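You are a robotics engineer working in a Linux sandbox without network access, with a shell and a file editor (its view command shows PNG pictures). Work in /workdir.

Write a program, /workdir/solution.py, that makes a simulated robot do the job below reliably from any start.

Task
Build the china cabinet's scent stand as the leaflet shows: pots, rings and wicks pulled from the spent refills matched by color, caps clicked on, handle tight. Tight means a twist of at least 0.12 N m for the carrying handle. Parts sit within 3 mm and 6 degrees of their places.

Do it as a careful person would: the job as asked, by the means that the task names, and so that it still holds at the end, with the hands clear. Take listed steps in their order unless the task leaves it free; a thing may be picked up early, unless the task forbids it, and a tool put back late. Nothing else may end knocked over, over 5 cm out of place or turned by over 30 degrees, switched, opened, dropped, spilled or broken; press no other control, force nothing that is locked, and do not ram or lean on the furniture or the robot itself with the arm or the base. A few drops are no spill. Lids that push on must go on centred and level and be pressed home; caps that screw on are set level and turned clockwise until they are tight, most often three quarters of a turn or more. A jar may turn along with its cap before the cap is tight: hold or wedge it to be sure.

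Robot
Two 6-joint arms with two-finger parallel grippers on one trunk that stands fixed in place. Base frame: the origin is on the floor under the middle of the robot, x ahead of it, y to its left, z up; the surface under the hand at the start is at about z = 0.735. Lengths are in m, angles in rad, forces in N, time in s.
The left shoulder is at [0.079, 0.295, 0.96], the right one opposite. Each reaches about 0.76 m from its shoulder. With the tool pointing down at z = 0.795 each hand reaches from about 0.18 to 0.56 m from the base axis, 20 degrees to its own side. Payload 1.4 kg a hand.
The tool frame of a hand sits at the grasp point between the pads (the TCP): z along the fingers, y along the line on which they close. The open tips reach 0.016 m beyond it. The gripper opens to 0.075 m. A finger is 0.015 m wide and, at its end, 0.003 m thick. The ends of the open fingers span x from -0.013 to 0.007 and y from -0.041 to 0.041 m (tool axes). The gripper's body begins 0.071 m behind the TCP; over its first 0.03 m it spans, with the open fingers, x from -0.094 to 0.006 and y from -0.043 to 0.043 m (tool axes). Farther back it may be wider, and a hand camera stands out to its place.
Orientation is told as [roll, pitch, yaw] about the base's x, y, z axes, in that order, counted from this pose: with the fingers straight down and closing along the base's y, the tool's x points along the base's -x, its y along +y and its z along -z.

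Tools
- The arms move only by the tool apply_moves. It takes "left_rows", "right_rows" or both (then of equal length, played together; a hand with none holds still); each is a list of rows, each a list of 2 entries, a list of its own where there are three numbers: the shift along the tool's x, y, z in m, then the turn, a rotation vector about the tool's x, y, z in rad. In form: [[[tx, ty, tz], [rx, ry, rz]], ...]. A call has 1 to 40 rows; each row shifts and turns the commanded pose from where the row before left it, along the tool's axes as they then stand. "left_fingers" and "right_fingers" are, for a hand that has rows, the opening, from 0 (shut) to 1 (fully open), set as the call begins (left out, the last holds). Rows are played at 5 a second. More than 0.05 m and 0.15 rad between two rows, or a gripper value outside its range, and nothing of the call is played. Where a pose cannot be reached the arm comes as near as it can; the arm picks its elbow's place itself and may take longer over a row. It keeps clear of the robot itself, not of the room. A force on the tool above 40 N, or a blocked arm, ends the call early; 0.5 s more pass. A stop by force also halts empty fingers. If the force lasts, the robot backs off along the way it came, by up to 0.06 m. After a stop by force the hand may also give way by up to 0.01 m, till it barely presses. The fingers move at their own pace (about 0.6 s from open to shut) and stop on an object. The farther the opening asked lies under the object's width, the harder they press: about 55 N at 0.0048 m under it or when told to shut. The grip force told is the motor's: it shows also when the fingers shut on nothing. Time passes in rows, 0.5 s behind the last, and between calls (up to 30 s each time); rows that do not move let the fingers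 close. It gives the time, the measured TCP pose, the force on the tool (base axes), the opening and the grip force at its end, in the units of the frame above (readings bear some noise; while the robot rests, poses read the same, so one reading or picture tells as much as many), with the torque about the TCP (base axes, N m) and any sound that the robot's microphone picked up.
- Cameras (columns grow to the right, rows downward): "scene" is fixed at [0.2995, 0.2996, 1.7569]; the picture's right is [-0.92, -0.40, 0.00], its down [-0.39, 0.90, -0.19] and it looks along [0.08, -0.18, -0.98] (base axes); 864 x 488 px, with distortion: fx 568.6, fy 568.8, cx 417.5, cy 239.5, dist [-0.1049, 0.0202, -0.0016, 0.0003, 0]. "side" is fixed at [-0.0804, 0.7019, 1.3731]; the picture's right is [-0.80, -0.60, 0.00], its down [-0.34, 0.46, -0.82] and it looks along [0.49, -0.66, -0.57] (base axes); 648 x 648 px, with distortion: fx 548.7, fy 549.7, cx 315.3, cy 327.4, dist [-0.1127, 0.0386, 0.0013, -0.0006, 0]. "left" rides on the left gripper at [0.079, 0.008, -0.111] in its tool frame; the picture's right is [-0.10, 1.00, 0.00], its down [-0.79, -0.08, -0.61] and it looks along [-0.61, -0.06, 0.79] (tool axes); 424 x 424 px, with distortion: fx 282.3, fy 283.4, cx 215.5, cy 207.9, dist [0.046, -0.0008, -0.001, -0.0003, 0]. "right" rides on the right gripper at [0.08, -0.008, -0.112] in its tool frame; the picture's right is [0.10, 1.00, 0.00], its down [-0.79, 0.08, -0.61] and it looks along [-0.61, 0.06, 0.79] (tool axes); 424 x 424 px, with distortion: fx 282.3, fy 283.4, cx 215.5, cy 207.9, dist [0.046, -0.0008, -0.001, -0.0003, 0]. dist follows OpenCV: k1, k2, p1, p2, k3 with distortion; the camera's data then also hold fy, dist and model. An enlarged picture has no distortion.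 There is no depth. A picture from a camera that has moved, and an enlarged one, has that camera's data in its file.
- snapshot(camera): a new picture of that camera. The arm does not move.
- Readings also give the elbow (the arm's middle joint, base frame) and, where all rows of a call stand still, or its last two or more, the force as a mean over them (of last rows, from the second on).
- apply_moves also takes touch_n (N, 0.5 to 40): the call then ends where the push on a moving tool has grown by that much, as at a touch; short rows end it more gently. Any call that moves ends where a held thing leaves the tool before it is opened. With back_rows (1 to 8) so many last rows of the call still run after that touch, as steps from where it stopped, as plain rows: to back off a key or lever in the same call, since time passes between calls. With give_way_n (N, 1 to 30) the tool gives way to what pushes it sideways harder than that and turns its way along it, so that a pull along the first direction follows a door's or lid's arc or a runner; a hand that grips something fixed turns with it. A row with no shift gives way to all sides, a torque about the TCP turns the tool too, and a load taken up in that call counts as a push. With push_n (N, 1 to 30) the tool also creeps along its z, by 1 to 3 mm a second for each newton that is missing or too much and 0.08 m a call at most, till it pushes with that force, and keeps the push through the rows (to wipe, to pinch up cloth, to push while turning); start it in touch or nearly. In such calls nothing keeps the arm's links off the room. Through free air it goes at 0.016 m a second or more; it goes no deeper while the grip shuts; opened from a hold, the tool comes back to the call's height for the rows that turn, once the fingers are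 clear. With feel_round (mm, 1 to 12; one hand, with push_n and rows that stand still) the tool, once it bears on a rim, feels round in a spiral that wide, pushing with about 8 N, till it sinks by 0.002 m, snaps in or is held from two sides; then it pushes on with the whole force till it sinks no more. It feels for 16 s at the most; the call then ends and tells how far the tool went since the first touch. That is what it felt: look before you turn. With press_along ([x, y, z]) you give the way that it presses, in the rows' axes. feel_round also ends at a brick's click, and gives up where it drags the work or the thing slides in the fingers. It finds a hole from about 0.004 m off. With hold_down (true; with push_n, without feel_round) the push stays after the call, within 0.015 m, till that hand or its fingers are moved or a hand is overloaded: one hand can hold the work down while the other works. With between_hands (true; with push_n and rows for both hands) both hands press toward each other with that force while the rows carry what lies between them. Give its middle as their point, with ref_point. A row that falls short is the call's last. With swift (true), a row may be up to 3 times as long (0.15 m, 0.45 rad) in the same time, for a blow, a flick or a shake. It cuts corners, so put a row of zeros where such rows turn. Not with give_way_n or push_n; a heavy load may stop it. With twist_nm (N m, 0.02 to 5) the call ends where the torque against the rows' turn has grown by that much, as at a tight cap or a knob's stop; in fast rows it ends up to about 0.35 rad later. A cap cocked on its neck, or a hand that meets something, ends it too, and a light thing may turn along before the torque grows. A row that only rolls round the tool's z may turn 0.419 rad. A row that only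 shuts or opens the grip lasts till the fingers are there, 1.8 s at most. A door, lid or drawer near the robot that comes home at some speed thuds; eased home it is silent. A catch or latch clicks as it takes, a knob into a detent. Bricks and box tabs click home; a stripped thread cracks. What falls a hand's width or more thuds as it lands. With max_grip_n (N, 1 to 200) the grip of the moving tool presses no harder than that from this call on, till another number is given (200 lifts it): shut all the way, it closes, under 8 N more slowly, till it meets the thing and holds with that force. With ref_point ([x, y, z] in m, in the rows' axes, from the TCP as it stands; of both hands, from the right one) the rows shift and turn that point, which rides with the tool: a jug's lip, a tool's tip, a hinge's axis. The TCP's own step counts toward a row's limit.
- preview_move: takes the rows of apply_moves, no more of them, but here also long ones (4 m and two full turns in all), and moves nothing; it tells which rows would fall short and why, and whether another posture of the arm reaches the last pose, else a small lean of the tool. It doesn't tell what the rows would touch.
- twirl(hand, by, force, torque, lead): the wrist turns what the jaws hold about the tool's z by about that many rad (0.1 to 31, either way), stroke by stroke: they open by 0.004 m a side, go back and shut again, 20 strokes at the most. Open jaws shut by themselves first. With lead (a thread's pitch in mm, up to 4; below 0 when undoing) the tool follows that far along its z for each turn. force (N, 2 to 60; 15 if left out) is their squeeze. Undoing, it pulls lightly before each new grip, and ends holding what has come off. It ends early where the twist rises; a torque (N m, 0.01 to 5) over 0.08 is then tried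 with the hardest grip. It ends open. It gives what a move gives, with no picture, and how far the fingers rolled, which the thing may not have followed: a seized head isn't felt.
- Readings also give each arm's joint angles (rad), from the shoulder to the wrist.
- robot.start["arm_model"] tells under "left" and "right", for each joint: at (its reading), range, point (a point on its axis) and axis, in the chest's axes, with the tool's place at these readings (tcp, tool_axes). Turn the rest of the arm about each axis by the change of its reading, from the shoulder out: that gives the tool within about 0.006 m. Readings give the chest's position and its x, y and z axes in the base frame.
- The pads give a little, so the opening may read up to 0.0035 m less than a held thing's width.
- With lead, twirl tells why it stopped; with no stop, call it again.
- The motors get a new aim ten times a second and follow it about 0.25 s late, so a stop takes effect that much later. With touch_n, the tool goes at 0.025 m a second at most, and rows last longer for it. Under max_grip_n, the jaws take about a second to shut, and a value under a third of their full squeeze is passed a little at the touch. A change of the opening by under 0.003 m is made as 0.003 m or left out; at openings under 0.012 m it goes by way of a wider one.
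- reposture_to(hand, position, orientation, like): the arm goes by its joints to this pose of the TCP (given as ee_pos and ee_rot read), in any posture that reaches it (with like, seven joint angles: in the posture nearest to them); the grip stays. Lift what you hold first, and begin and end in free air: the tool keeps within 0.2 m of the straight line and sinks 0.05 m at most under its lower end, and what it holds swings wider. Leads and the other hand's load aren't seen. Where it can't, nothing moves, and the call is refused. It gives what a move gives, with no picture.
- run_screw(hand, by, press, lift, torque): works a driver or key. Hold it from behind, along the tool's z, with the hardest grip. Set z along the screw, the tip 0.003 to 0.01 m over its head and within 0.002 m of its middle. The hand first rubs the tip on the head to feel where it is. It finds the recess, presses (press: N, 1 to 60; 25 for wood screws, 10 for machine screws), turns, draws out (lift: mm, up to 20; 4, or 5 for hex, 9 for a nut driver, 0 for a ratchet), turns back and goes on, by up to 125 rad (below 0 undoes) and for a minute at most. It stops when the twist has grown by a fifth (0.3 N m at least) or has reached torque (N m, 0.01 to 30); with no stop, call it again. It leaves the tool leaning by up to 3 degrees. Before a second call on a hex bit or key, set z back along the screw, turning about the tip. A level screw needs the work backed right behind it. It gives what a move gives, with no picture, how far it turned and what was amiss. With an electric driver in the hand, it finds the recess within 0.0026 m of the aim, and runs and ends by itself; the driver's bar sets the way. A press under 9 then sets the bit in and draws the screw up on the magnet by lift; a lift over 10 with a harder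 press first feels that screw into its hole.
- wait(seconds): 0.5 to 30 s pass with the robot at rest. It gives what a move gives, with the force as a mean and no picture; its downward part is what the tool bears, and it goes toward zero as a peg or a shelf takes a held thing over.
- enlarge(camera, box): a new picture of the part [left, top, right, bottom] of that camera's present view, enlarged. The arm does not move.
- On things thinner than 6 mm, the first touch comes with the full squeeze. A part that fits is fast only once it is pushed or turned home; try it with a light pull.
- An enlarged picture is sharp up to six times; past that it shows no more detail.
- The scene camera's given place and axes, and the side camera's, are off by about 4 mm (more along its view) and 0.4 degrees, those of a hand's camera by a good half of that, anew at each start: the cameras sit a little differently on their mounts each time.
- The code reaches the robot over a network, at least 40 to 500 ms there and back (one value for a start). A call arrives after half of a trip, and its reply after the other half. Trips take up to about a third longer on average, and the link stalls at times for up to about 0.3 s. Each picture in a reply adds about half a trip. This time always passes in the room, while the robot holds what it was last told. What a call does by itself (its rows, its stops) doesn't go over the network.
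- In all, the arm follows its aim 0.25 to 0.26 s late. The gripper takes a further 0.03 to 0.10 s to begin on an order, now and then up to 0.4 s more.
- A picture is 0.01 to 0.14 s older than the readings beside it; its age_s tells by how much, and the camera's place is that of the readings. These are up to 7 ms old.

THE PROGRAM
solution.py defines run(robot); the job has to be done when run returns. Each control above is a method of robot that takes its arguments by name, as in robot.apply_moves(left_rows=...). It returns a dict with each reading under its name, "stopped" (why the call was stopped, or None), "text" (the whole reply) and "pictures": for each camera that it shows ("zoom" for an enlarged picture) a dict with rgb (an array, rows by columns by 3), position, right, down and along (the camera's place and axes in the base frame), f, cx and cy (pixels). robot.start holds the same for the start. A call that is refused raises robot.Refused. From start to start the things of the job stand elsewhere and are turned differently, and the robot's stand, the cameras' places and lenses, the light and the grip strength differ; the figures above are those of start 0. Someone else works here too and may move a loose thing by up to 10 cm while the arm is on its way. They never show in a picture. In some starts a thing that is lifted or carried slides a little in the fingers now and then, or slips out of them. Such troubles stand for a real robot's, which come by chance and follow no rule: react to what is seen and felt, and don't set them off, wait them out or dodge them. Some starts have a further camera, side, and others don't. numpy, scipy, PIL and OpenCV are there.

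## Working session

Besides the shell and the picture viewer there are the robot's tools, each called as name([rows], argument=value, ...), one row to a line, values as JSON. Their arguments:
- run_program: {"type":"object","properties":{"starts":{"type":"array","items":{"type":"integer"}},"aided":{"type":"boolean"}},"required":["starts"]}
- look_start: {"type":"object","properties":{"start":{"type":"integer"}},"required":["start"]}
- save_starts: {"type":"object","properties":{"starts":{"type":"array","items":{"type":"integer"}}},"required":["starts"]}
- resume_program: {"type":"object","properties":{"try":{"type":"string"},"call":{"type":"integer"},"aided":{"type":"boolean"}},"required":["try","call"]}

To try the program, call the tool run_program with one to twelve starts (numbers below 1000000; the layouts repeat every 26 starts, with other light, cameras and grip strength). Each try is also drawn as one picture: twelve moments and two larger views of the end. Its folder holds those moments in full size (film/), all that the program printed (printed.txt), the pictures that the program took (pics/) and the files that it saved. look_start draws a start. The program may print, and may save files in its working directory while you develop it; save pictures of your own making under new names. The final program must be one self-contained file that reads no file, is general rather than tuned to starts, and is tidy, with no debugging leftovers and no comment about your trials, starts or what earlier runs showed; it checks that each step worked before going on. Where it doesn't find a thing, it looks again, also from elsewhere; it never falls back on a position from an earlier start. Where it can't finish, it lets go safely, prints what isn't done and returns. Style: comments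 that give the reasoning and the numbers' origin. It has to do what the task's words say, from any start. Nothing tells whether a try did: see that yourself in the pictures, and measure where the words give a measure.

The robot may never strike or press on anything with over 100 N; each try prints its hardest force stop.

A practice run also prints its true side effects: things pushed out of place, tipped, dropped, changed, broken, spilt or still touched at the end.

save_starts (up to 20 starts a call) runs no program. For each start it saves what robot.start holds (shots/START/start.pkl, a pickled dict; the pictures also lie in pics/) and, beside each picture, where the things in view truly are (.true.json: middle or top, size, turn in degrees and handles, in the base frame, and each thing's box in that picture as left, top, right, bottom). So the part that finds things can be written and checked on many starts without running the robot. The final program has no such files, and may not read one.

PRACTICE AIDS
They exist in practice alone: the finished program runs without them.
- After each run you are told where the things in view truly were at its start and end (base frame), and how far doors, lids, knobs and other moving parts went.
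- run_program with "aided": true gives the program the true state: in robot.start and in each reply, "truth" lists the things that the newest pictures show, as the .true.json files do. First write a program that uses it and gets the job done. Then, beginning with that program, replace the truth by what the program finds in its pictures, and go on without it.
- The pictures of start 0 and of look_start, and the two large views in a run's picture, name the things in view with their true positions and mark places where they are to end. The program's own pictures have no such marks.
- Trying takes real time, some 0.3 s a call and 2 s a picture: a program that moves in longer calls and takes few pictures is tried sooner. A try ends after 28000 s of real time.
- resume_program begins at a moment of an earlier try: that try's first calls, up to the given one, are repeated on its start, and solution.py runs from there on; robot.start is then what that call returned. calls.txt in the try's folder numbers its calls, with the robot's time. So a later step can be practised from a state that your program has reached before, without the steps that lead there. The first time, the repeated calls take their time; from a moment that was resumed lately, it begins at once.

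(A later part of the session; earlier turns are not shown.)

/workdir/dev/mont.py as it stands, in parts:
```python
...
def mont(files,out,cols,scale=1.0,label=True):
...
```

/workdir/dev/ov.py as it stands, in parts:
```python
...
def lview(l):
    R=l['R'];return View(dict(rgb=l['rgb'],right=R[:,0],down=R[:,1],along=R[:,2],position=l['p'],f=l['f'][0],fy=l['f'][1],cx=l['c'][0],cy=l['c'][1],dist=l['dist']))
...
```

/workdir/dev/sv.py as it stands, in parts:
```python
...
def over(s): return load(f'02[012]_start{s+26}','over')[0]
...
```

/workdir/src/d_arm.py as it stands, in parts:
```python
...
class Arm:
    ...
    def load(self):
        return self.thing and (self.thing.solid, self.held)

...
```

```bash
cd /workdir && cat src/e_sight.py src/f_job.py
```

```text
def ring_shift(view, stand, pivot, span=40):
    """First guess for a hand not yet calibrated: the turn about the camera that best lays
    the rings of the model on their colours. 40 px are 8 degrees."""
    steps = np.arange(-span, span + 1, 2.0)
    shifts = np.stack(np.meshgrid(steps, steps), -1).reshape(-1, 2)
    blurred, score = cv2.GaussianBlur(view.smooth, (0, 0), 2.5), 0
    for colour, corner in RING_CORNERS.items():
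        hue = np.clip(blurred @ HUES[colour].astype(np.float32), 0, 40)
        for radius, sign in ((0.022, 1), (0.010, -1)):
            uv = view.pixel(stand(np.r_[corner, 0] * RING_OUT + radius * spokes(16) + 0.005 * UP))
            score = score + sign * view.sample(uv[None] + shifts[:, None], hue).sum(1)
    rotation = cross(unit(stand.p - view.pose.p), view.ray(view.pixel(stand.p) + shifts[np.argmax(score)]))
    return np.r_[cross(rotation, pivot - view.pose.p), rotation]


class Eyes:
    def __init__(self, robot, room, arms):
        self.robot, self.room, self.arms = robot, room, arms

    def unhidden(self, arm, but=None):
        """A test for Fit: which points neither the hand nor any other part hides."""
        parts = [(t.solid, t.pose) for t in self.room.things if t is not but]
        parts += [(a.thing.solid, a.pose @ a.held) for a in self.arms if a.thing and a.thing is not but]

        def shown(view, points):
            hidden = arm.hides(view, points)
            for solid, pose in parts:
                hidden |= solid.hides(pose.inv()(view.pose.p), pose.inv()(points), MM)
            return ~hidden

        return shown

    def sight_stand(self, arm):
        view = arm.locate(arm.look(), stand_edges, self.room.stand, self.unhidden(arm))
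        print("stand", view is not None, arm.local * 1e3)
        keep("stand", view)
        return view


# ------------------------------------------------------------------- planning

# Where along its axis a part is taken, how wide it is there, and how much wider the fingers open.
GRIPS = {POT: (0.033, 0.043, 0.018), REFILL: (0.080, 0.007, 0.020), WICK: (0.075, 0.007, 0.020),
         BOTTLE: (0.064, 0.019, 0.018), CAP: (0.021, 0.0315, 0.018), HANDLE: (0.114, 0.0286, 0.020)}
STAND_OFF = 0.055  # the hand looks from this far before it goes in, and leaves as far
LIFT = 0.04
SPINS = np.arange(0, 360, 12) * DEG
LEANS = np.array([0, 10, 20, 27, 33, 39, 45, 52, -12, -25]) * DEG
NOTHING = (np.inf, None)


def grip_pose(solid, lean, inset=0.0):
    """The tool in a part's frame. A lean about the closing line keeps the pads flat on it."""
    return Pose(UP * GRIPS[solid][0], hand_down(0, lean)).back(inset)


def opening_for(solid):
    return sum(GRIPS[solid][1:])


def cheapest(options, surcharge):
    """The best of (cost, item) pairs, once a slow, non-negative surcharge is added."""
    best = NOTHING
    for cost, item in sorted(options, key=lambda option: option[0]):
        if cost >= best[0]:
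            break
        more, result = surcharge(item)
        if cost + more < best[0]:
            best = cost + more, result
    return best


def narrowness(gap, least=3 * MM):
    return np.inf if gap < least else 2 * (max(0.013 - gap, 0) / 0.01) ** 2


def best_spin(space, options, least=3 * MM):
    """Options are (cost, result, stations), a station being (tool, opening, load)."""
    reachable = []
    for cost, result, stations in options:
        postures = []
        for tool, _, _ in stations:
            postures.append(space.arm.joints_for(tool, 0.02))
            if postures[-1] is None:
                break
        else:
            reachable.append((cost + max(map(awkwardness, postures)), (result, postures, stations)))

    def surcharge(item):
        result, postures, stations = item
        gap = Space.FAR
        for q, station in zip(postures, stations):
            gap = min(gap, space.gap(q, *station))
            if gap < least:
                break
        return narrowness(gap, least), result

    return cheapest(reachable, surcharge)


def plan_pick(space, thing, grip, spins=SPINS):
    """The cost of the best way round to take a thing, and that tool pose."""
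    opening, options = opening_for(thing.solid), []
    for spin in spins:
        tool = thing.pose.spun(spin) @ grip
        slant = abs(tool.R[2, 1])  # fingers that close on a slant roll a lying thing away
        if slant < 0.5 and tool.z[2] < -0.3:
            options.append((3 * slant ** 2, tool, [(tool.back(d), opening, None) for d in (0, 0.02, STAND_OFF)]
                            + [(tool + UP * LIFT, opening, None)]))
    return best_spin(space, options)


def plan_place(space, solid, held, seat, hover, spins=SPINS):
    """The same for setting a held thing straight down on a seat."""
    width, options = GRIPS[solid][1], []
    for spin in spins:
        tool = seat.spun(spin) @ held.inv()
        slant = abs(tool.R[2, 1])
        if slant < 0.5 and tool.z[2] < -0.3:
            options.append((3 * slant ** 2, tool, [(tool.back(d), width + 0.012, None) for d in (0, 0.02, STAND_OFF)]
                            + [(tool + UP * hover, width, (solid, held))]))
    return best_spin(space, options)


# -------------------------------------------------------------------- the job

WICK_IN_REFILL = 0.005  # the wick's foot over the bottle's
CAP_ON_POT = 0.0513  # the pot's shoulder


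class Job:
    def __init__(self, robot):
        self.robot = robot
        self.arms = Arm(robot, "left"), Arm(robot, "right")
        self.arms[0].other, self.arms[1].other = self.arms[::-1]
        self.room = Room()
        self.eyes = Eyes(robot, self.room, self.arms)

    # ---- getting about

    def travel(self, arm, target, opening=None, pace=1.0):
        goal = arm.joints_for(target) if isinstance(target, Pose) else target
        if goal is None:
            raise Trouble(f"out of the {arm.name} arm's reach")
        if opening is not None and opening < arm.width - 0.004:
            arm.grip(opening)
        way = Space(self.room, arm).route(arm.q, goal, arm.width, arm.load)
        if way is None:
            raise Trouble(f"no clear way for the {arm.name} arm")
        arm.follow(way, pace * (0.75 if arm.thing else 1))
        if opening is not None and opening > arm.width + 0.004:
            arm.grip(opening)

    def park(self, arm):
        """Out to its own side: clear of the other arm and of the scene camera's view."""
        rest = np.array([1.0 * arm.side, -0.25, 2.1, 1.2, 0, 0])
        if np.abs(arm.q - rest).max() > 0.15:
            self.travel(arm, rest)

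    def calibrate(self, arm):
        """Six looks at the bare stand, with the wrist turned differently each time."""
        out = np.arctan2(*(self.room.stand.p - arm.base)[[1, 0]])
        views = []
        for yaw, lean, back in ((0, 0.15, 0.06), (0.9, 0, 0.09), (1.5, 0.1, 0.1), (0, 0.55, 0.12), (-0.9, 0, 0.09),
                                (-1.5, 0.1, 0.1)):
            R = turn(heading(out + np.pi / 2) * -lean) @ hand_down(out + yaw)
            places = [Pose(self.room.stand.p - heading(out) * (back + more) + UP * 0.17, R) for more in np.arange(0, 0.2, 0.02)]
            self.travel(arm, next(place for place in places if arm.joints_for(place, 0.03) is not None), FULL_OPENING)
            views.append(arm.look())
            if len(views) in (1, 3):
                arm.find_fingers(views)
            arm.locate(views[-1], stand_edges, self.room.stand, start=lambda v, p: ring_shift(v, self.room.stand, p))

    # ---- taking and setting down

    def plan_transfer(self, thing, grips, place):
        """The arm and grip that suit both ends best; place(arm, held) prices the far end."""
        options = []
        for arm in self.arms:
            space = Space(self.room, arm, [thing], other=False)
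            for cost, grip in grips:
                more, tool = plan_pick(space, thing, grip)
                options.append((cost + more, (arm, grip, tool)))
        return cheapest(options, lambda item: (place(item[0], item[1].inv())[0], item))

    def pick(self, arm, thing, tool):
        self.park(arm.other)
        grip, opening = thing.pose.inv() @ tool, opening_for(thing.solid)
        self.travel(arm, tool.back(STAND_OFF), opening)
        if not self.eyes.inspect(arm, thing):
            raise Trouble("it is not where it was")
        tool = thing.pose @ grip
        arm.go(tool.back(0.025))
        arm.go(tool, 0.01)
        arm.settle(tool, 1.0 * MM, tries=3)
        self.clasp(arm, thing)
        self.room.loose.remove(thing)
        arm.shift(UP * LIFT, 0.012)
        if not self.eyes.in_hand(arm):
            raise Trouble("it is not in the hand")

    def clasp(self, arm, thing, width=None):
        width = width or GRIPS[thing.solid][1]
        held = arm.pose.inv() @ thing.pose
        arm.grip(0)
        if not width - 0.005 < arm.width < width + 0.003:
            raise Trouble(f"the fingers shut to {arm.width / MM:.1f} mm")
        # The pads have brought its axis midway between them.
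        held = Pose(held.p, swing(held.z, held.z * [1, 0, 1]) @ held.R)
        arm.thing, arm.held = thing, Pose(held.p * [1, 0, 1], held.R)

    def let_go(self, arm, among):
        thing, arm.thing = arm.thing, None
        thing.pose = arm.pose @ arm.held
        among.append(thing)
        arm.grip(min(arm.width + 0.013, FULL_OPENING))
        arm.shift(-STAND_OFF * arm.pose.z, 0.015)
        return thing

    def hover(self, arm, seat, height, without=(), spins=SPINS):
        """Brings the held thing over a seat; returns the seat, spun as the hand has it."""
        space = Space(self.room, arm, without)
        _, tool = plan_place(space, arm.thing.solid, arm.held, seat, height, spins)
        if tool is None:
            raise Trouble("no room for the hand at its place")
        seat = tool @ arm.held
        self.travel(arm, tool + UP * height)
        return seat

    def lower(self, arm, seat, heights):
        """Lowers the held thing step by step, steering its foot on to the seat's axis."""
        foot = arm.held.p
        arm.go((seat + UP * heights[0]) @ arm.held.inv(), 0.01)
        arm.settle((seat + UP * heights[0]) @ arm.held.inv(), point=foot)
        level = arm.pose(foot)[2] - seat.p[2]
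        for height in heights[1:]:
            arm.shift(0.5 * flat(seat.p - arm.pose(foot)) + UP * (height - level), 0.006)
            level = height
        return arm.pose(foot)[2] - seat.p[2]

    def set_down(self, arm, seat, spins=SPINS):
        seat = self.hover(arm, seat, 0.03, spins=spins)
        self.eyes.in_hand(arm)
        tool = seat @ arm.held.inv()
        arm.go(tool + UP * 0.008, 0.01)
        arm.go(tool + UP * -0.004, 0.004)
        thing = self.let_go(arm, self.room.loose)
        thing.pose = seat
        return thing

    # ---- the leaflet's steps

    def find(self, among, solid, colour=None):
        return next((t for t in among if t.solid is solid and colour in (None, t.colour)), None)

    def fetch(self, thing, seat, hover, without=(), solid=None, best=0.3):
        """Picks an upright thing up in the way that suits its seat."""
        spaces = {arm: Space(self.room, arm, [thing, *without], other=False) for arm in self.arms}
        grips = [(1.5 * (lean - best) ** 2, grip_pose(thing.solid, lean)) for lean in LEANS]
        _, plan = self.plan_transfer(thing, grips, lambda arm, held: plan_place(spaces[arm], thing.solid, held, seat, hover))
        if plan is None:
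            raise Trouble("no grip suits both its place and its seat")
        arm, _, tool = plan
        self.pick(arm, thing, tool)
        return arm

    def seat_pot(self, colour):
        pot = self.find(self.room.loose, POT, colour)
        arm = self.fetch(pot, self.room.ring(colour), 0.03)
        seat = self.hover(arm, self.room.ring(colour), 0.03)
        self.eyes.sight_stand(arm)
        self.eyes.in_hand(arm)
        print("pot rests", self.lower(arm, seat, np.array([11, 7, 3, -5]) * MM))
        self.let_go(arm, self.room.built).pose = seat

    def plan_meeting(self, arm, helper):
        """Where the helper takes the bottle's body, level from the far side, while the other
        hand holds it from above. Leaning the bottle a little spares both wrists."""
        spaces = {a: Space(self.room, a, other=False) for a in self.arms}
        side_grip, options = Pose(UP * 0.018, hand_down(np.pi, np.pi / 2)), []
        facing = arm.held.inv().R[:, 1]
        for x, y, z, yaw, tilt in product((0.3, 0.35, 0.4), (-0.08, 0, 0.08), (0.88, 0.91, 0.94), (75, 90, 105), (0, 15, 30)):
            bottle = Pose([x, y, z], turn(UP * -arm.side * yaw * DEG) @ turn([0, -tilt * DEG, 0]))
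            mine = bottle.spun(np.pi / 2 - np.arctan2(facing[1], facing[0])) @ arm.held.inv()
            theirs = bottle @ side_grip
            stations = [(arm, mine, 0.04, arm.load), (arm, mine + 0.085 * bottle.z, 0.04, None),
                        (helper, theirs, 0.065, None), (helper, theirs.back(STAND_OFF), 0.065, None)]
            postures = [a.joints_for(tool, 0.05) for a, tool, _, _ in stations]
            if all(q is not None for q in postures):
                options.append((sum(map(awkwardness, postures)) / 2 + (tilt * DEG) ** 2, (postures, stations)))

        def surcharge(item):
            gap = min(spaces[s[0]].gap(q, *s[1:]) for q, s in zip(*item))
            return narrowness(gap - 0.015), (item[1][0][1], item[1][2][1])

        return cheapest(options, surcharge)[1]

    def move_wick(self, colour):
        refill, pot = self.find(self.room.loose, REFILL, colour), self.find(self.room.built, POT, colour)
        home = refill.pose
        arm = self.fetch(refill, pot.pose, 0.07, [pot], best=0.4)
        helper = arm.other
        mine, theirs = self.plan_meeting(arm, helper)
        side_grip = (mine @ arm.held).inv() @ theirs
        self.travel(arm, mine)
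        refill.pose = arm.pose @ arm.held
        self.travel(helper, (refill.pose @ side_grip).back(STAND_OFF), 0.065)
        self.eyes.inspect(helper, refill)
        helper.go(refill.pose @ side_grip, 0.012)
        helper.settle(refill.pose @ side_grip, 1.0 * MM, tries=3)
        self.clasp(helper, refill, 0.0414)
        print(arm.shift(0.085 * refill.pose.z, 0.006)[-60:])
        arm.thing, arm.held = Thing(WICK, refill.pose, colour), arm.held @ Pose(UP * WICK_IN_REFILL)
        neck_grip = arm.held.inv()
        refill.solid = BOTTLE
        self.eyes.in_hand(arm)
        meeting = helper.q
        self.travel(helper, meeting + [0.8 * helper.side, -0.2, 0, 0, 0, 0])
        self.insert_wick(arm, pot)
        # hand the bottle back
        self.travel(arm, mine.back(STAND_OFF) + UP * 0.02, opening_for(BOTTLE))
        self.travel(helper, meeting)
        self.eyes.in_hand(helper)
        refill.pose = helper.pose @ helper.held
        tool = refill.pose @ Pose(UP * GRIPS[BOTTLE][0], neck_grip.R)
        arm.go(tool.back(STAND_OFF))
        grip = refill.pose.inv() @ tool
        self.eyes.inspect(arm, refill)
        arm.go(refill.pose @ grip, 0.012)
        arm.settle(refill.pose @ grip, 1.0 * MM, tries=3)
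        self.clasp(arm, refill)
        helper.thing = None
        helper.grip(0.065)
        helper.shift(-STAND_OFF * helper.pose.z)
        self.set_down(arm, home, np.array([0, -8, 8]) * DEG)

    def insert_wick(self, arm, pot):
        seat = self.hover(arm, pot.pose + UP * WICK_IN_REFILL, 0.07, [pot])
        self.eyes.sight_stand(arm)
        self.eyes.in_hand(arm)
        print("wick rests", self.lower(arm, seat, np.array([60, 54, 48, 38, 24, 16]) * MM))
        print(tr(self.robot, 'wick'))
        self.let_go(arm, self.room.built).pose = seat

    def free_spots(self, thing):
        """Places on the mat well clear of everything, the handiest first."""
        others = np.vstack([t.pose(t.solid.skin[::4]) for t in self.room.things if t is not thing])[:, :2]
        spots = self.room.mat([(x, y, 0) for x in np.arange(-0.12, 0.1, 0.03) for y in np.arange(-0.36, 0.361, 0.03)])
        spots = spots[self.room.ground(spots, 0.035) == MAT_Z]
        clear = cdist(spots[:, :2], others).min(1)
        return [(3 * max(0.09 - c, 0) + 0.3 * norm(spot - thing.middle), spot) for spot, c in zip(spots, clear) if c > 0.045]

    def stand_up(self, thing):
        """Turns a lying thing upright: the hand takes it leaning one way and sets it down leaning the other."""
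        spaces = {arm: Space(self.room, arm, [thing], other=False) for arm in self.arms}
        spots = self.free_spots(thing)

        def place(arm, held):
            def try_spot(spot):
                cost, tool = plan_place(spaces[arm], thing.solid, held, Pose(spot), 0.03)
                return cost, spot

            return cheapest([(cost + 3 * abs(norm(flat(spot - arm.base)) - 0.42), spot) for cost, spot in spots], try_spot)

        grips = [(0, grip_pose(thing.solid, lean * DEG, 0.007)) for lean in (50, -40)]
        _, plan = self.plan_transfer(thing, grips, place)
        if plan is None:
            raise Trouble("can't stand it up")
        arm, _, tool = plan
        self.pick(arm, thing, tool)
        self.set_down(arm, Pose(place(arm, arm.held)[1]))

    def cap_pot(self, colour, cap):
        pot, wick = (self.find(self.room.built, solid, colour) for solid in (POT, WICK))
        if not cap.upright:
            self.stand_up(cap)
        seat = pot.pose + UP * CAP_ON_POT
        arm = self.fetch(cap, seat, 0.045, [pot, wick], best=0.15)
        seat = self.hover(arm, seat, 0.045, [pot, wick])
        self.eyes.sight_stand(arm)
        self.eyes.in_hand(arm)
        print("cap rests", self.lower(arm, seat, np.array([13, 10, 7, 4, 0]) * MM))
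        self.press(arm, 30)
        self.let_go(arm, self.room.built).pose = seat

    def press(self, arm, most):
        rest = arm.aim
        for force in np.arange(4, most + 1, 4.0):
            text = arm.play(arm.line(arm.straining(rest, -UP * force, arm.held.p), 0.006))
            st(arm, f"press {force} foot {arm.pose(arm.held.p)} tilt {(arm.pose @ arm.held).z}");jl(arm);keep('press',arm.look(ball(arm.pose(arm.held.p),0.035)));print([t['centre'] for t in find(self.robot.last,'cap') if t['centre'][2]>.8])
            if "click" in text:
                break
        arm.play(arm.line(rest, 0.01))
```

```bash
cd /workdir && for f in dev/b.sh dev/xb.py dev/aid.py dev/e10.py dev/e11.py dev/e12.py dev/sv.py dev/ov.py dev/mock.py dev/show.py dev/lay.py; do echo "#### $f"; cat $f; done; ls runs; ls runs/022*|head -30
```

```text
#### dev/b.sh
#!/bin/bash
# experiment build: library + helpers + given experiment files
cd /workdir; cat src/[a-f]_*.py dev/xb.py $(for f in "$@"; do echo dev/$f; done) > solution.py; python3 -m py_compile solution.py
#### dev/xb.py

import pickle,time
np.set_printoptions(precision=4,suppress=True,linewidth=200)
LOG=[]
SOLIDS=dict(POT=POT,BOTTLE=BOTTLE,REFILL=REFILL,WICK=WICK,CAP=CAP,HANDLE=HANDLE,STUD=STUD)
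def sname(s): return [k for k,v in SOLIDS.items() if v is s][0]
class Pk(pickle.Pickler):
    def persistent_id(s,o): return sname(o) if isinstance(o,Solid) else None
class Un(pickle.Unpickler):
    def persistent_load(s,k): return SOLIDS[k]
class Proxy:
    def __init__(s,robot): s.r=robot;s.n=0;s.start=robot.start;s.Refused=robot.Refused;s.last=None
    def __getattr__(s,k):
        if k.startswith('__') or k=='r': raise AttributeError(k)
        f=getattr(s.r,k)
        def g(**kw):
            s.n+=1;s.last=f(**kw)
            return s.last
        return g
    def __getstate__(s): return dict(n=s.n,start=s.start,last=None)
def ckpt(name,job):
    job.arms[0].call('wait',seconds=0.5)
    with open(f'ck_{name}.pkl','wb') as f: Pk(f).dump(job)
    print('CKPT',name,'call',job.robot.n,'t',job.arms[0].reply['t'],'cpu',round(time.process_time()))
def restore(run,name,robot):
    import glob
    job=Un(open(glob.glob(f'/workdir/runs/{run}*/ck_{name}.pkl')[0],'rb')).load();job.robot.r=robot.r;job.robot.Refused=robot.Refused;return job
def PR(p): return None if p is None else (p.p.copy(),p.R.copy())
def keep(tag,view,**k):
    if view is None: return None
    LOG.append(dict(tag=tag,rgb=view.rgb,p=view.pose.p,R=view.pose.R,f=view.f,c=view.centre,dist=view.dist,**k));return view
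def save(): pickle.dump(LOG,open('log.pkl','wb'))
def find(r,name): return [t for t in r['truth'] if name in t['name']]
def tr(robot,*names,cam='side'):
    r=robot.snapshot(camera=cam);return [(t['name'][:12],t['centre'],t['tilt'],t['yaw']) for name in names for t in find(r,name)]
def st(a,tag,why=None):
    extra=[l for l in a.reply['text'].split('\n') if not l.startswith(('left_','right_','chest','t:','left joints','right joints'))]
    print(tag,'t',a.reply['t'],'lag',np.round((a.aim.p-a.read.p)*1e3,1),'F',np.round(a.force,1),'T',a.torque,'w',a.width,a.reply[a.name+'_gripper_force'],'|',' ; '.join(extra)[:400])
def ball(P,r): return np.array(P)+r*np.vstack([EYE,-EYE])
def fixed_zoom(robot,cam,P,rad,tag):
    v=View(robot.start['pictures'][cam]);P=np.array(P);r=robot.enlarge(camera=cam,box=v.box_round(ball(P,rad),60));return keep(tag,View(r['pictures']['zoom']),truth=r.get('truth'))
def jl(a,tag=''):
    LOG.append(dict(tag='joint',name=a.name,note=tag,qa=inverse(a.base,a.aim),q=a.q,F=a.force,T=a.torque,base=a.base,read=PR(a.read),aim=PR(a.aim)))
def run(robot):
    import sys,types,os
    m=types.ModuleType(Proxy.__module__);m.__dict__.update(globals());sys.modules[Proxy.__module__]=m
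    try: main(Proxy(robot))
    finally: save()
#### dev/aid.py
FLAVOUR=dict(red='cherry',yellow='lemon',green='pine',purple='lilac')
def tname(t): return {POT:f'{t.colour} scent',REFILL:FLAVOUR.get(t.colour),BOTTLE:FLAVOUR.get(t.colour),WICK:f'{t.colour} wick',CAP:'cap',HANDLE:'handle'}[t.solid]
def truth_pose(d,solid):
    R=EYE if d['tilt']<45 else turn(UP*d['yaw']*DEG)@turn([0,np.pi/2,0])
    h=0.061 if solid is REFILL else solid.height
    return Pose(np.array(d['centre'])-R[:,2]*h/2,R)
def state(eyes,arm): return dict(arm=arm.name,tool=PR(arm.pose),width=arm.width,truth=eyes.robot.last.get('truth'),stand=PR(eyes.room.stand),mat=PR(eyes.room.mat),
    things=[(sname(t.solid),t.colour,PR(t.pose)) for t in eyes.room.things],other=(PR(arm.other.pose),arm.other.width))
class Aided(Eyes):
    def survey(self):
        room=self.room;T={}
        for r in(self.robot.start,self.robot.snapshot(camera='scene')):
            for d in r['truth']:
                if not any(d['name']==e['name'] and norm(np.subtract(d['centre'],e['centre']))<0.028 for e in T.values()): T[len(T)]=d
        T=dict(truth=list(T.values()));hd=find(T,'handle')[0]['centre']
        room.stand=Pose([hd[0]-0.135,hd[1],PLATE_Z]);room.mat=Pose([hd[0]-0.115,hd[1],MAT_Z])
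        for solid,colour in [(s,c) for s in(POT,REFILL) for c in HUES]+[(CAP,None),(HANDLE,None)]:
            t=Thing(solid,None,colour)
            for d in find(T,tname(t)): room.loose.append(Thing(solid,truth_pose(d,solid),colour))
        print(len(room.loose),'things')
    def inspect(self,arm,t):
        v=arm.look(ball(t.middle,t.solid.height/2+0.02));keep('inspect',v,kind=sname(t.solid),colour=t.colour,guess=PR(t.pose),**state(self,arm))
        h=0.061 if t.solid is REFILL else t.solid.height;mid=t.pose(UP*h/2)
        D=sorted(find(self.robot.last,tname(t)),key=lambda d:norm(d['centre']-mid))
        if not D: print('not seen');return True
        t.pose=t.pose+(D[0]['centre']-mid);print('inspect',tname(t),(D[0]['centre']-mid)*1e3,D[0]['tilt'])
        return norm(D[0]['centre']-mid)<0.015
    def in_hand(self,arm):
        t=arm.thing;P=arm.pose@arm.held;h=0.061 if t.solid is REFILL else t.solid.height;mid=P(UP*h/2)
        v=arm.look(ball(P(UP*t.solid.height/2),t.solid.height/2+0.012));keep('held',v,kind=sname(t.solid),colour=t.colour,guess=PR(P),**state(self,arm))
        D=sorted(find(self.robot.last,tname(t)),key=lambda d:norm(d['centre']-mid))
        if D: print('held',tname(t),(D[0]['centre']-mid)*1e3,D[0]['tilt'],'model tilt',round(np.arccos(P.z[2])/DEG,1),'w',arm.width,'lean',round(np.arccos(-arm.held.z[2])/DEG))
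        return True
def again(job,f,*a):
    for i in range(3):
        try: return f(*a)
        except Trouble as e:
            print('TROUBLE',e)
            if i==2: raise
            if 'left the tool' in str(e):
                for arm in job.arms:
                    if arm.thing:
                        t=arm.thing;t.pose=Pose((arm.pose@arm.held).p*[1,1,0]+UP*MAT_Z);job.room.loose.append(t);arm.thing=None
                        arm.grip(0.07);arm.shift(-0.06*arm.pose.z)
            elif 'not where' not in str(e): raise
#### dev/e10.py
def main(robot):
    job=restore('015','pots',robot);robot=job.robot;L,R=job.arms
    again(job,job.move_wick,'yellow');print(tr(robot,'yellow','lemon'));ckpt('wick',job)
    cap=[t for t in job.room.loose if t.solid is CAP][0]
    cap.pose=truth_pose(dict(tilt=90,yaw=103,centre=[0.492, 0.188, 0.759]),CAP)
    again(job,job.cap_pot,'yellow',cap);print(tr(robot,'yellow','cap'));ckpt('cap',job)
    fixed_zoom(robot,'side',job.room.stand.p+UP*.04,0.1,'end')
#### dev/e11.py
def main(robot):
    job=restore('014','cal',robot);robot=job.robot;room=job.room
    handle=job.find(room.loose,HANDLE);seat=room.stand+UP*0.002
    arm=job.fetch(handle,seat,0.035,best=0.3)
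    space=Space(room,arm)
    spins=np.arange(-180,180,5)*DEG
    ok=[s for s in spins if arm.joints_for(seat.spun(s)@arm.held.inv(),0.05) is not None];print(np.round(np.array(ok)/DEG))
    ok=np.unwrap(ok);hi,lo=ok.max(),ok.min()
    if hi-lo>6: raise Exception('wrap')
    mid=(hi+lo)/2;hi=min(hi,mid+1.25);lo=max(lo,mid-1.25)
    job.travel(arm,(seat.spun(hi)+UP*0.035)@arm.held.inv())
    job.eyes.sight_stand(arm);job.eyes.in_hand(arm)
    def show(tag):
        keep('screw',arm.look(ball(seat.p+UP*0.02,0.04)));d=find(robot.last,'handle')
        print(tag,d and (d[0]['centre'][2],d[0]['yaw']),'foot',(arm.pose(arm.held.p)-seat.p)*1e3,[ t['yaw'] for t in find(robot.last,'scent stand')])
    for k in range(5):
        robot.snapshot(camera=arm.name);c=np.array(find(robot.last,'handle')[0]['centre']);g=arm.pose.p
        P=arm.pose@arm.held;arm.held=arm.pose.inv()@Pose(c-0.065*unit(g-c),swing(P.z,unit(g-c))@P.R) if k else arm.held
        print('rests',job.lower(arm,seat.spun(hi),np.array([18,14,11,8,4,0,-4])*MM));show('set')
        if find(robot.last,'handle')[0]['centre'][2]<0.834: break
        arm.shift(UP*0.03)
    else: return
    z=arm.pose(arm.held.p)[2]-seat.p[2]
    stops=0
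    for i in range(22):
        rest=arm.aim;pivot=arm.pose.p+ (arm.read.p-arm.pose.p)
        aims=[]
        off=arm.aim.since(forward(arm.base,arm.joints_for((seat.spun(hi)+UP*z)@arm.held.inv()))[0])
        for s in np.linspace(hi,lo,21)[1:]:
            a=forward(arm.base,arm.joints_for((seat.spun(s)+UP*z)@arm.held.inv()))[0];aims.append(a+UP*-0.006)
        stop=False
        try: arm.play(aims,twist_nm=0.2+0.1*stops)
        except Trouble as e: print(e);stop=True
        jl(arm);show(f'stroke {i} T {arm.torque[2]}')
        z=0.004
        arm.grip(0.045)
        stops+=stop
        if stops>2: break
        q=arm.q;now=(arm.pose@arm.held).R;s0=np.arctan2(now[1,0],now[0,0]);s0=mid+(s0-mid+np.pi)%(2*np.pi)-np.pi
        arm.play([forward(arm.base,arm.joints_for((seat.spun(s)+UP*z)@arm.held.inv()))[0] for s in np.linspace(s0,hi,21)[1:]])
        arm.settle((seat.spun(hi)+UP*z)@arm.held.inv(),1*MM,tries=2)
        arm.grip(0)
    arm.grip(0.05);arm.shift(-0.06*arm.pose.z)
    fixed_zoom(robot,'side',job.room.stand.p+UP*.06,0.08,'end')
#### dev/e12.py
AREA=np.array([[0.17,-0.55],[0.97,0.65]])
def overview(robot,pitch=0.001):
    wide=View(robot.last['pictures']['scene']);eye=wide.pose.p
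    size=np.round((AREA[1]-AREA[0])/pitch).astype(int)
    f=(eye[2]-MAT_Z)/pitch;centre=(AREA[1]-eye[:2])/pitch
    grid=np.stack(np.meshgrid(AREA[1,0]-np.arange(size[0])*pitch,AREA[1,1]-np.arange(size[1])*pitch,[MAT_Z],indexing='ij'),-1)[:,:,0]
    uv=wide.pixel(grid[::20,::20].reshape(-1,3));limit=np.array([wide.width,wide.height])
    low,high=np.maximum(uv.min(0),0),np.minimum(uv.max(0),limit)
    tile=limit*min(1,1.1*wide.f[0]/f)
    n=np.ceil((high-low-0.06*tile)/(0.94*tile)).astype(int)
    rgb=wide.sample(wide.pixel(grid),wide.rgb);k=0;coarse=rgb.copy()
    for u in np.linspace(low[0],high[0]-tile[0],n[0]):
        for v in np.linspace(low[1],high[1]-tile[1],n[1]):
            c=np.clip([u,v],0,limit-tile)
            if ((uv>c)&(uv<c+tile)).all(1).mean()<0.03: continue
            z=View(robot.enlarge(camera='scene',box=[int(x) for x in (*c,*(c+tile))])['pictures']['zoom']);k+=1
            m=z.inside(grid,1);t=z.sample(z.pixel(grid),z.rgb)[m];rgb[m]=np.clip(t*(coarse[m].mean(0)/t.mean(0)),0,255)
    return View(dict(rgb=rgb,position=eye,right=-EYE[1],down=-EYE[0],along=-UP,f=f,cx=centre[1],cy=centre[0]))
def main(robot):
    job=Job(robot)
    for arm in job.arms: arm.follow(np.linspace(arm.q,[1.0*arm.side,-0.25,2.1,1.2,0,0],30))
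    t=robot.snapshot(camera='scene')
    keep('over',overview(robot),truth=t['truth'],arms=[a.skin() for a in job.arms],wide=t['pictures']['scene'])
#### dev/sv.py
exec(open('/workdir/dev/ov.py').read())
from lay import truth
def over(s): return load(f'02[012]_start{s+26}','over')[0]
def crop(v,P,r=40,scale=2,im=None):
    u=v.pixel(np.array(P));im=v.rgb[...,::-1] if im is None else im
    return cv2.resize(cv2.getRectSubPix(np.ascontiguousarray(im),(2*r,2*r),tuple(map(float,u))),None,fx=scale,fy=scale,interpolation=cv2.INTER_CUBIC)
#### dev/ov.py
import sys,glob,pickle
sys.path.insert(0,'/workdir/dev')
exec(''.join(open(f).read() for f in sorted(glob.glob('/workdir/src/[a-f]_*.py'))))
from mont import mont
np.set_printoptions(precision=4,suppress=True,linewidth=200)
def lview(l):
    R=l['R'];return View(dict(rgb=l['rgb'],right=R[:,0],down=R[:,1],along=R[:,2],position=l['p'],f=l['f'][0],fy=l['f'][1],cx=l['c'][0],cy=l['c'][1],dist=l['dist']))
def load(run,*tags):
    d=sorted(glob.glob(f'/workdir/runs/{run}*'))[0]
    return [l for l in pickle.load(open(d+'/log.pkl','rb')) if not tags or l['tag'] in tags]
def draw(view,points,scale=1,im=None,col=(0,255,255),rad=1):
    if im is None: im=cv2.resize(view.rgb[...,::-1],None,fx=scale,fy=scale,interpolation=cv2.INTER_CUBIC)
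    if len(points):
        for u in view.pixel(np.array(points)):
            if np.abs(u).max()<5000: cv2.circle(im,tuple(int(x) for x in ((u+.5)*scale-.5)*8),int(rad*8),col,-1,cv2.LINE_AA,3)
    return im
def medges(model,pose,view): return posed_edges(model(pose.inv()(view.pose.p)),pose)[:,:3]
def fit_shape(make,x0,views,poses,free,reaches=(14,10,6,4,3,2,2,2),prior=1.0,shown=None):
    """make(x)->model(eye). joint fit of the shape and per-view poses (free: 6 sigmas)"""
    x=np.array(x0,float);tw=[np.zeros(6) for _ in views];n=len(x)
    for reach in reaches:
        H=np.zeros((n+6*len(views),)*2);g=np.zeros(len(H));res=[]
        for k,(v,P) in enumerate(zip(views,poses)):
            Q=P.moved(tw[k],P.p);eye=Q.inv()(v.pose.p)
            E=posed_edges(make(x)(eye),Q);ok=v.inside(E[:,:3])
            if shown: ok&=shown(v,E[:,:3])
            E=E[ok];uv,nrm,off,found=seek_edges(v,E,reach)
            J=np.zeros((len(E),len(H)))
            for i in range(n):
                y=x.copy();y[i]+=0.02;E2=posed_edges(make(y)(eye),Q)
                d=norm(E2[None,:,:3]-E[:,None,:3]);j=d.argmin(1)
                J[:,i]=((v.pixel(E2[j,:3])-uv)*nrm).sum(1)/0.02*(d.min(1)<1e-4)
            G=np.stack([((v.pixel(E[:,:3]+1e-5*e)-uv)*nrm).sum(1)*1e5 for e in EYE],1)
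            J[:,n+6*k:n+6*k+6]=np.hstack([G,cross(E[:,:3]-Q.p,G)])
            w=found/(1+(off/max(reach/2,1))**2)**2
            H+=(J.T*w)@J;g+=(J.T*w)@off;res.append((np.abs(off)<1.2)[found].sum()/len(E))
        pr=np.r_[np.ones(n)/np.asarray(prior)**2,np.tile(1/np.array(free)**2,len(views))]
        s=np.linalg.solve(H+np.diag(pr),g-pr*np.r_[x-x0,np.concatenate(tw)])
        x+=s[:n];tw=[t+s[n+6*k:n+6*k+6] for k,t in enumerate(tw)]
    return x,tw,np.round(res,2)
#### dev/mock.py
"""Kinematic stand-in for the robot: perfect tracking, no physics. For checking plans."""
import sys,glob,pickle,time
sys.path.insert(0,'/workdir/dev')
exec(''.join(open(f).read() for f in sorted(glob.glob('/workdir/src/[a-f]_*.py'))))
exec(open('/workdir/dev/xb.py').read().split('def run(robot)')[0])
exec(open('/workdir/dev/aid.py').read())
from lay import truth
def layout(s):
    start=pickle.load(open(f'/workdir/shots/{s}/start.pkl','rb'));start['truth']=truth(s);return start
class Still:
    class Refused(Exception): pass
    def __init__(s,n): s.start=layout(n)
    def snapshot(s,camera): return s.start
def job_for(s):
    job=Job(Still(s));job.eyes.__class__=Aided;job.eyes.survey();return job
#### dev/show.py
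import sys,pickle,glob;sys.path.insert(0,'/workdir/dev')
from mont import mont
d=sorted(glob.glob('/workdir/runs/*'))[-1] if sys.argv[1]=='-' else sys.argv[1]
L=pickle.load(open(d+'/log.pkl','rb'));tags=sys.argv[4:]
L=[l for l in L if 'rgb' in l and (not tags or l['tag'] in tags)]
import cv2
ims=[cv2.resize(l['rgb'][...,::-1],None,fx=424/l['rgb'].shape[0],fy=424/l['rgb'].shape[0],interpolation=cv2.INTER_AREA) for l in L]
ims=[i[:,(i.shape[1]-424)//2:][:,:424].copy() for i in ims]
for i,l in zip(ims,L): cv2.putText(i,l['tag'],(30,14),0,.5,(0,255,255),1)
mont(ims,'/workdir/pics/m1.png',int(sys.argv[2]),float(sys.argv[3]))
#### dev/lay.py
import json,glob,pickle,numpy as np,cv2
def truth(s):
    th={}
    for f in glob.glob(f'/workdir/shots/{s}/pics/*.true.json'):
        for t in json.load(open(f))['things']:
            th[(t['name'],tuple(t['centre']))]=t
    return list(th.values())
if __name__=='__main__':
  for s in range(26):
    T=truth(s); d=pickle.load(open(f'/workdir/shots/{s}/start.pkl','rb'))
    h=[t for t in T if 'handle' in t['name']][0]['centre']
    print(s,'h',h[:2],'caps',[(t['centre'][0],t['centre'][1],round(t['centre'][2]*1000),int(t['yaw'])) for t in T if 'cap' in t['name']],'cam',np.round(d['pictures']['scene']['position'],2),int(d['pictures']['scene']['f']),'side' in d['pictures'])
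  P=np.array([t['centre'][:2] for s in range(26) for t in truth(s) if 'pot' in t['name']]);print(P.min(0),P.max(0))
  P=np.array([d[k+'_ee_pos'] for s in range(26) for d in [pickle.load(open(f'/workdir/shots/{s}/start.pkl','rb'))] for k in('left','right')]);print(P[::2].min(0),P[::2].max(0),P[1::2].min(0),P[1::2].max(0))
003_start5
004_start5
005_start5
006_start5
007_start1
007_start10
007_start15
007_start5
008_start5
009_start5
010_start5
011_start5
012_start5
013_start5
014_start5
015_start5
016_start5
017_start5
018_start5
019_start5
020_start26
020_start27
020_start30
020_start33
020_start35
020_start36
021_start28
021_start29
021_start31
021_start32
021_start34
021_start37
021_start38
021_start39
021_start40
021_start41
022_start42
022_start43
022_start44
022_start45
022_start46
022_start47
022_start48
022_start49
022_start50
022_start51
runs/022_start42:
calls.txt
film
film.png
log.pkl
pics
printed.txt
solution.py

runs/022_start43:
calls.txt
film
film.png
log.pkl
pics
printed.txt
solution.py

runs/022_start44:
calls.txt
film
film.png
log.pkl
pics
printed.txt
solution.py

runs/022_start45:
calls.txt
film
```

```bash
cd /workdir && cat > dev/q1.py <<'E'
exec(open('/workdir/dev/sv.py').read())
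ims=[]
for s in (2,5,18):
    l=over(s);v=lview(l);ims.append(v.rgb[...,::-1])
    print(s,[(t['name'],t['centre'],t['size'] if 'size' in t else None,t['yaw'],t['tilt']) for t in l['truth']] if s==2 else '')
cv2.imwrite('/workdir/pics/m1.png',ims[0]);cv2.imwrite('/workdir/pics/m2.png',ims[2])
E
python3 dev/q1.py
```

```text
2 [('yellow scent pot', [0.372, -0.186, 0.773], [0.043, 0.043, 0.061], -166.0, 0), ('yellow wick', [0.365, 0.182, 0.788], [0.007, 0.007, 0.08], -99.0, 0), ('purple scent pot', [0.358, 0.083, 0.773], [0.043, 0.043, 0.061], 73.0, 0), ('purple wick', [0.365, -0.288, 0.788], [0.007, 0.007, 0.08], -93.0, 0), ('red scent pot', [0.435, -0.198, 0.773], [0.043, 0.043, 0.061], -90.0, 0), ('red wick', [0.44, 0.277, 0.788], [0.007, 0.007, 0.08], -87.0, 0), ('green scent pot', [0.438, 0.073, 0.773], [0.043, 0.043, 0.061], -18.0, 0), ('green wick', [0.44, -0.383, 0.788], [0.007, 0.007, 0.08], -81.0, 0), ('pierced cap', [0.47, 0.136, 0.759], [0.033, 0.033, 0.042], -96.0, 90), ('pierced cap', [0.635, -0.127, 0.751], [0.033, 0.033, 0.042], 95.0, 90), ('pierced cap', [0.576, 0.176, 0.759], [0.033, 0.033, 0.042], -105.0, 90), ('pierced cap', [0.596, -0.265, 0.759], [0.033, 0.033, 0.042], 174.0, 90), ('carrying handle', [0.565, -0.053, 0.808], [0.029, 0.029, 0.13], 0.0, 0), ('lilac refill bottle', [0.365, -0.288, 0.773], [0.042, 0.041, 0.061], -93.0, 0), ('pine refill bottle', [0.44, -0.383, 0.773], [0.042, 0.041, 0.061], -81.0, 0), ('cherry refill bottle', [0.44, 0.277, 0.773], [0.042, 0.041, 0.061], -87.0, 0)]
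5 
18 
```

View /workdir/pics/m1.png

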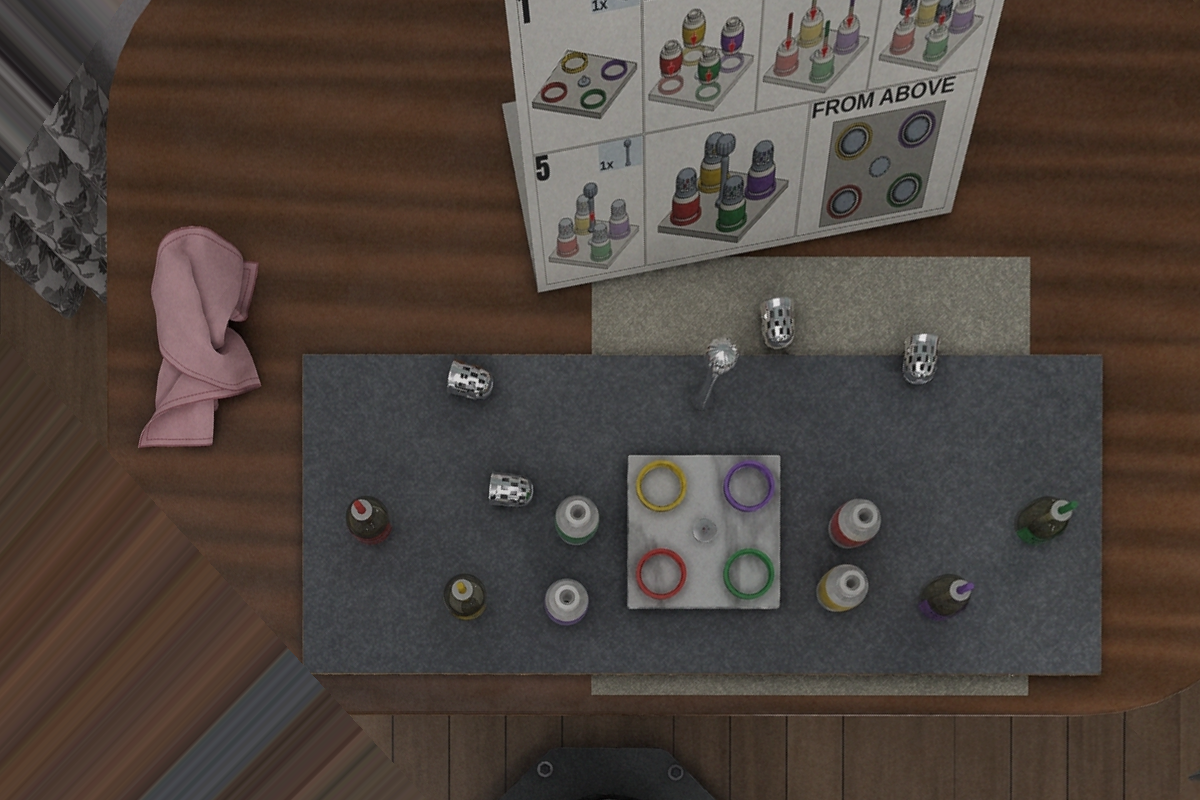

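View /workdir/pics/m2.png

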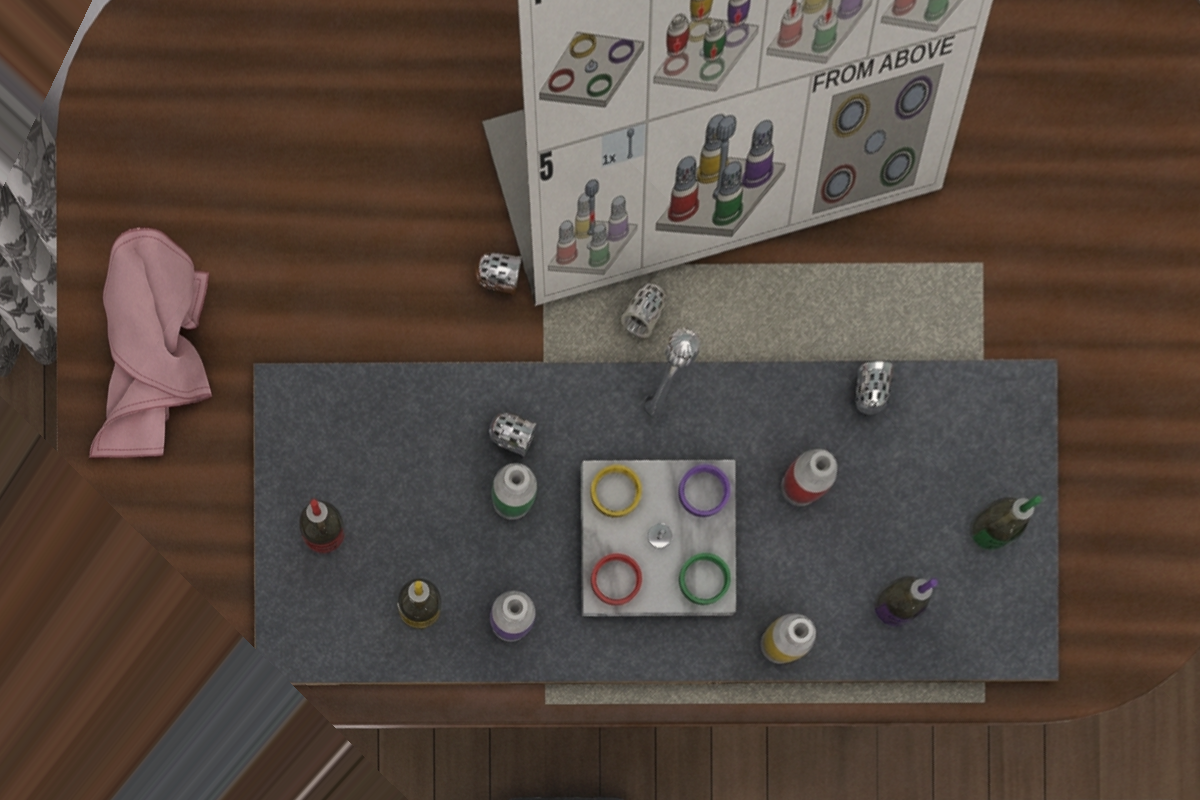

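```bash
cd /workdir && cat > dev/q2.py <<'E'
exec(open('/workdir/dev/sv.py').read())
ims=[]
for r in('014','015','016','017','018','019'):
    L=load(r,'inspect','held');print(r,[(l['tag'][0],l['kind']) for l in L])
    if r in('014','017','019'):
        for l in L:
            ims.append(l['rgb'][...,::-1].copy())
print(len(ims))
mont(ims[:40],'/workdir/pics/m1.png',8,0.5)
E
python3 dev/q2.py; cat dev/mont.py
```

```text
014 [('i', 'POT'), ('h', 'POT'), ('h', 'POT'), ('i', 'POT'), ('h', 'POT'), ('h', 'POT'), ('i', 'POT')]
015 [('i', 'POT'), ('h', 'POT'), ('h', 'POT'), ('i', 'POT'), ('h', 'POT'), ('h', 'POT'), ('i', 'POT'), ('h', 'POT'), ('h', 'POT'), ('i', 'POT'), ('h', 'POT'), ('h', 'POT'), ('i', 'REFILL'), ('i', 'REFILL'), ('h', 'REFILL'), ('i', 'REFILL'), ('h', 'WICK'), ('h', 'WICK')]
016 [('i', 'REFILL'), ('h', 'REFILL'), ('i', 'REFILL'), ('h', 'WICK'), ('h', 'WICK'), ('h', 'BOTTLE'), ('i', 'BOTTLE'), ('h', 'BOTTLE'), ('i', 'CAP'), ('h', 'CAP'), ('h', 'CAP'), ('i', 'CAP'), ('h', 'CAP'), ('h', 'CAP')]
017 [('i', 'HANDLE'), ('h', 'HANDLE'), ('h', 'HANDLE')]
018 [('i', 'HANDLE'), ('h', 'HANDLE'), ('h', 'HANDLE')]
019 [('i', 'HANDLE'), ('h', 'HANDLE'), ('h', 'HANDLE')]
13
import sys,cv2,numpy as np
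def mont(files,out,cols,scale=1.0,label=True):
    ims=[cv2.imread(f) if isinstance(f,str) else f for f in files]
    ims=[cv2.resize(i,None,fx=scale,fy=scale,interpolation=cv2.INTER_AREA if scale<1 else cv2.INTER_CUBIC) for i in ims]
    h=max(i.shape[0] for i in ims);w=max(i.shape[1] for i in ims)
    rows=(len(ims)+cols-1)//cols
    M=np.zeros((h*rows,w*cols,3),np.uint8)
    for k,i in enumerate(ims):
        r,c=divmod(k,cols);M[r*h:r*h+i.shape[0],c*w:c*w+i.shape[1]]=i
        if label:
            t=files[k] if isinstance(files[k],str) else str(k)
            t=t.replace('/pics','').replace('.png','')[-26:]
            cv2.putText(M,t,(c*w+3,r*h+12),0,0.4,(0,255,255),1)
    cv2.imwrite(out,M)
if __name__=='__main__':
    mont(sys.argv[4:],sys.argv[1],int(sys.argv[2]),float(sys.argv[3]))
```

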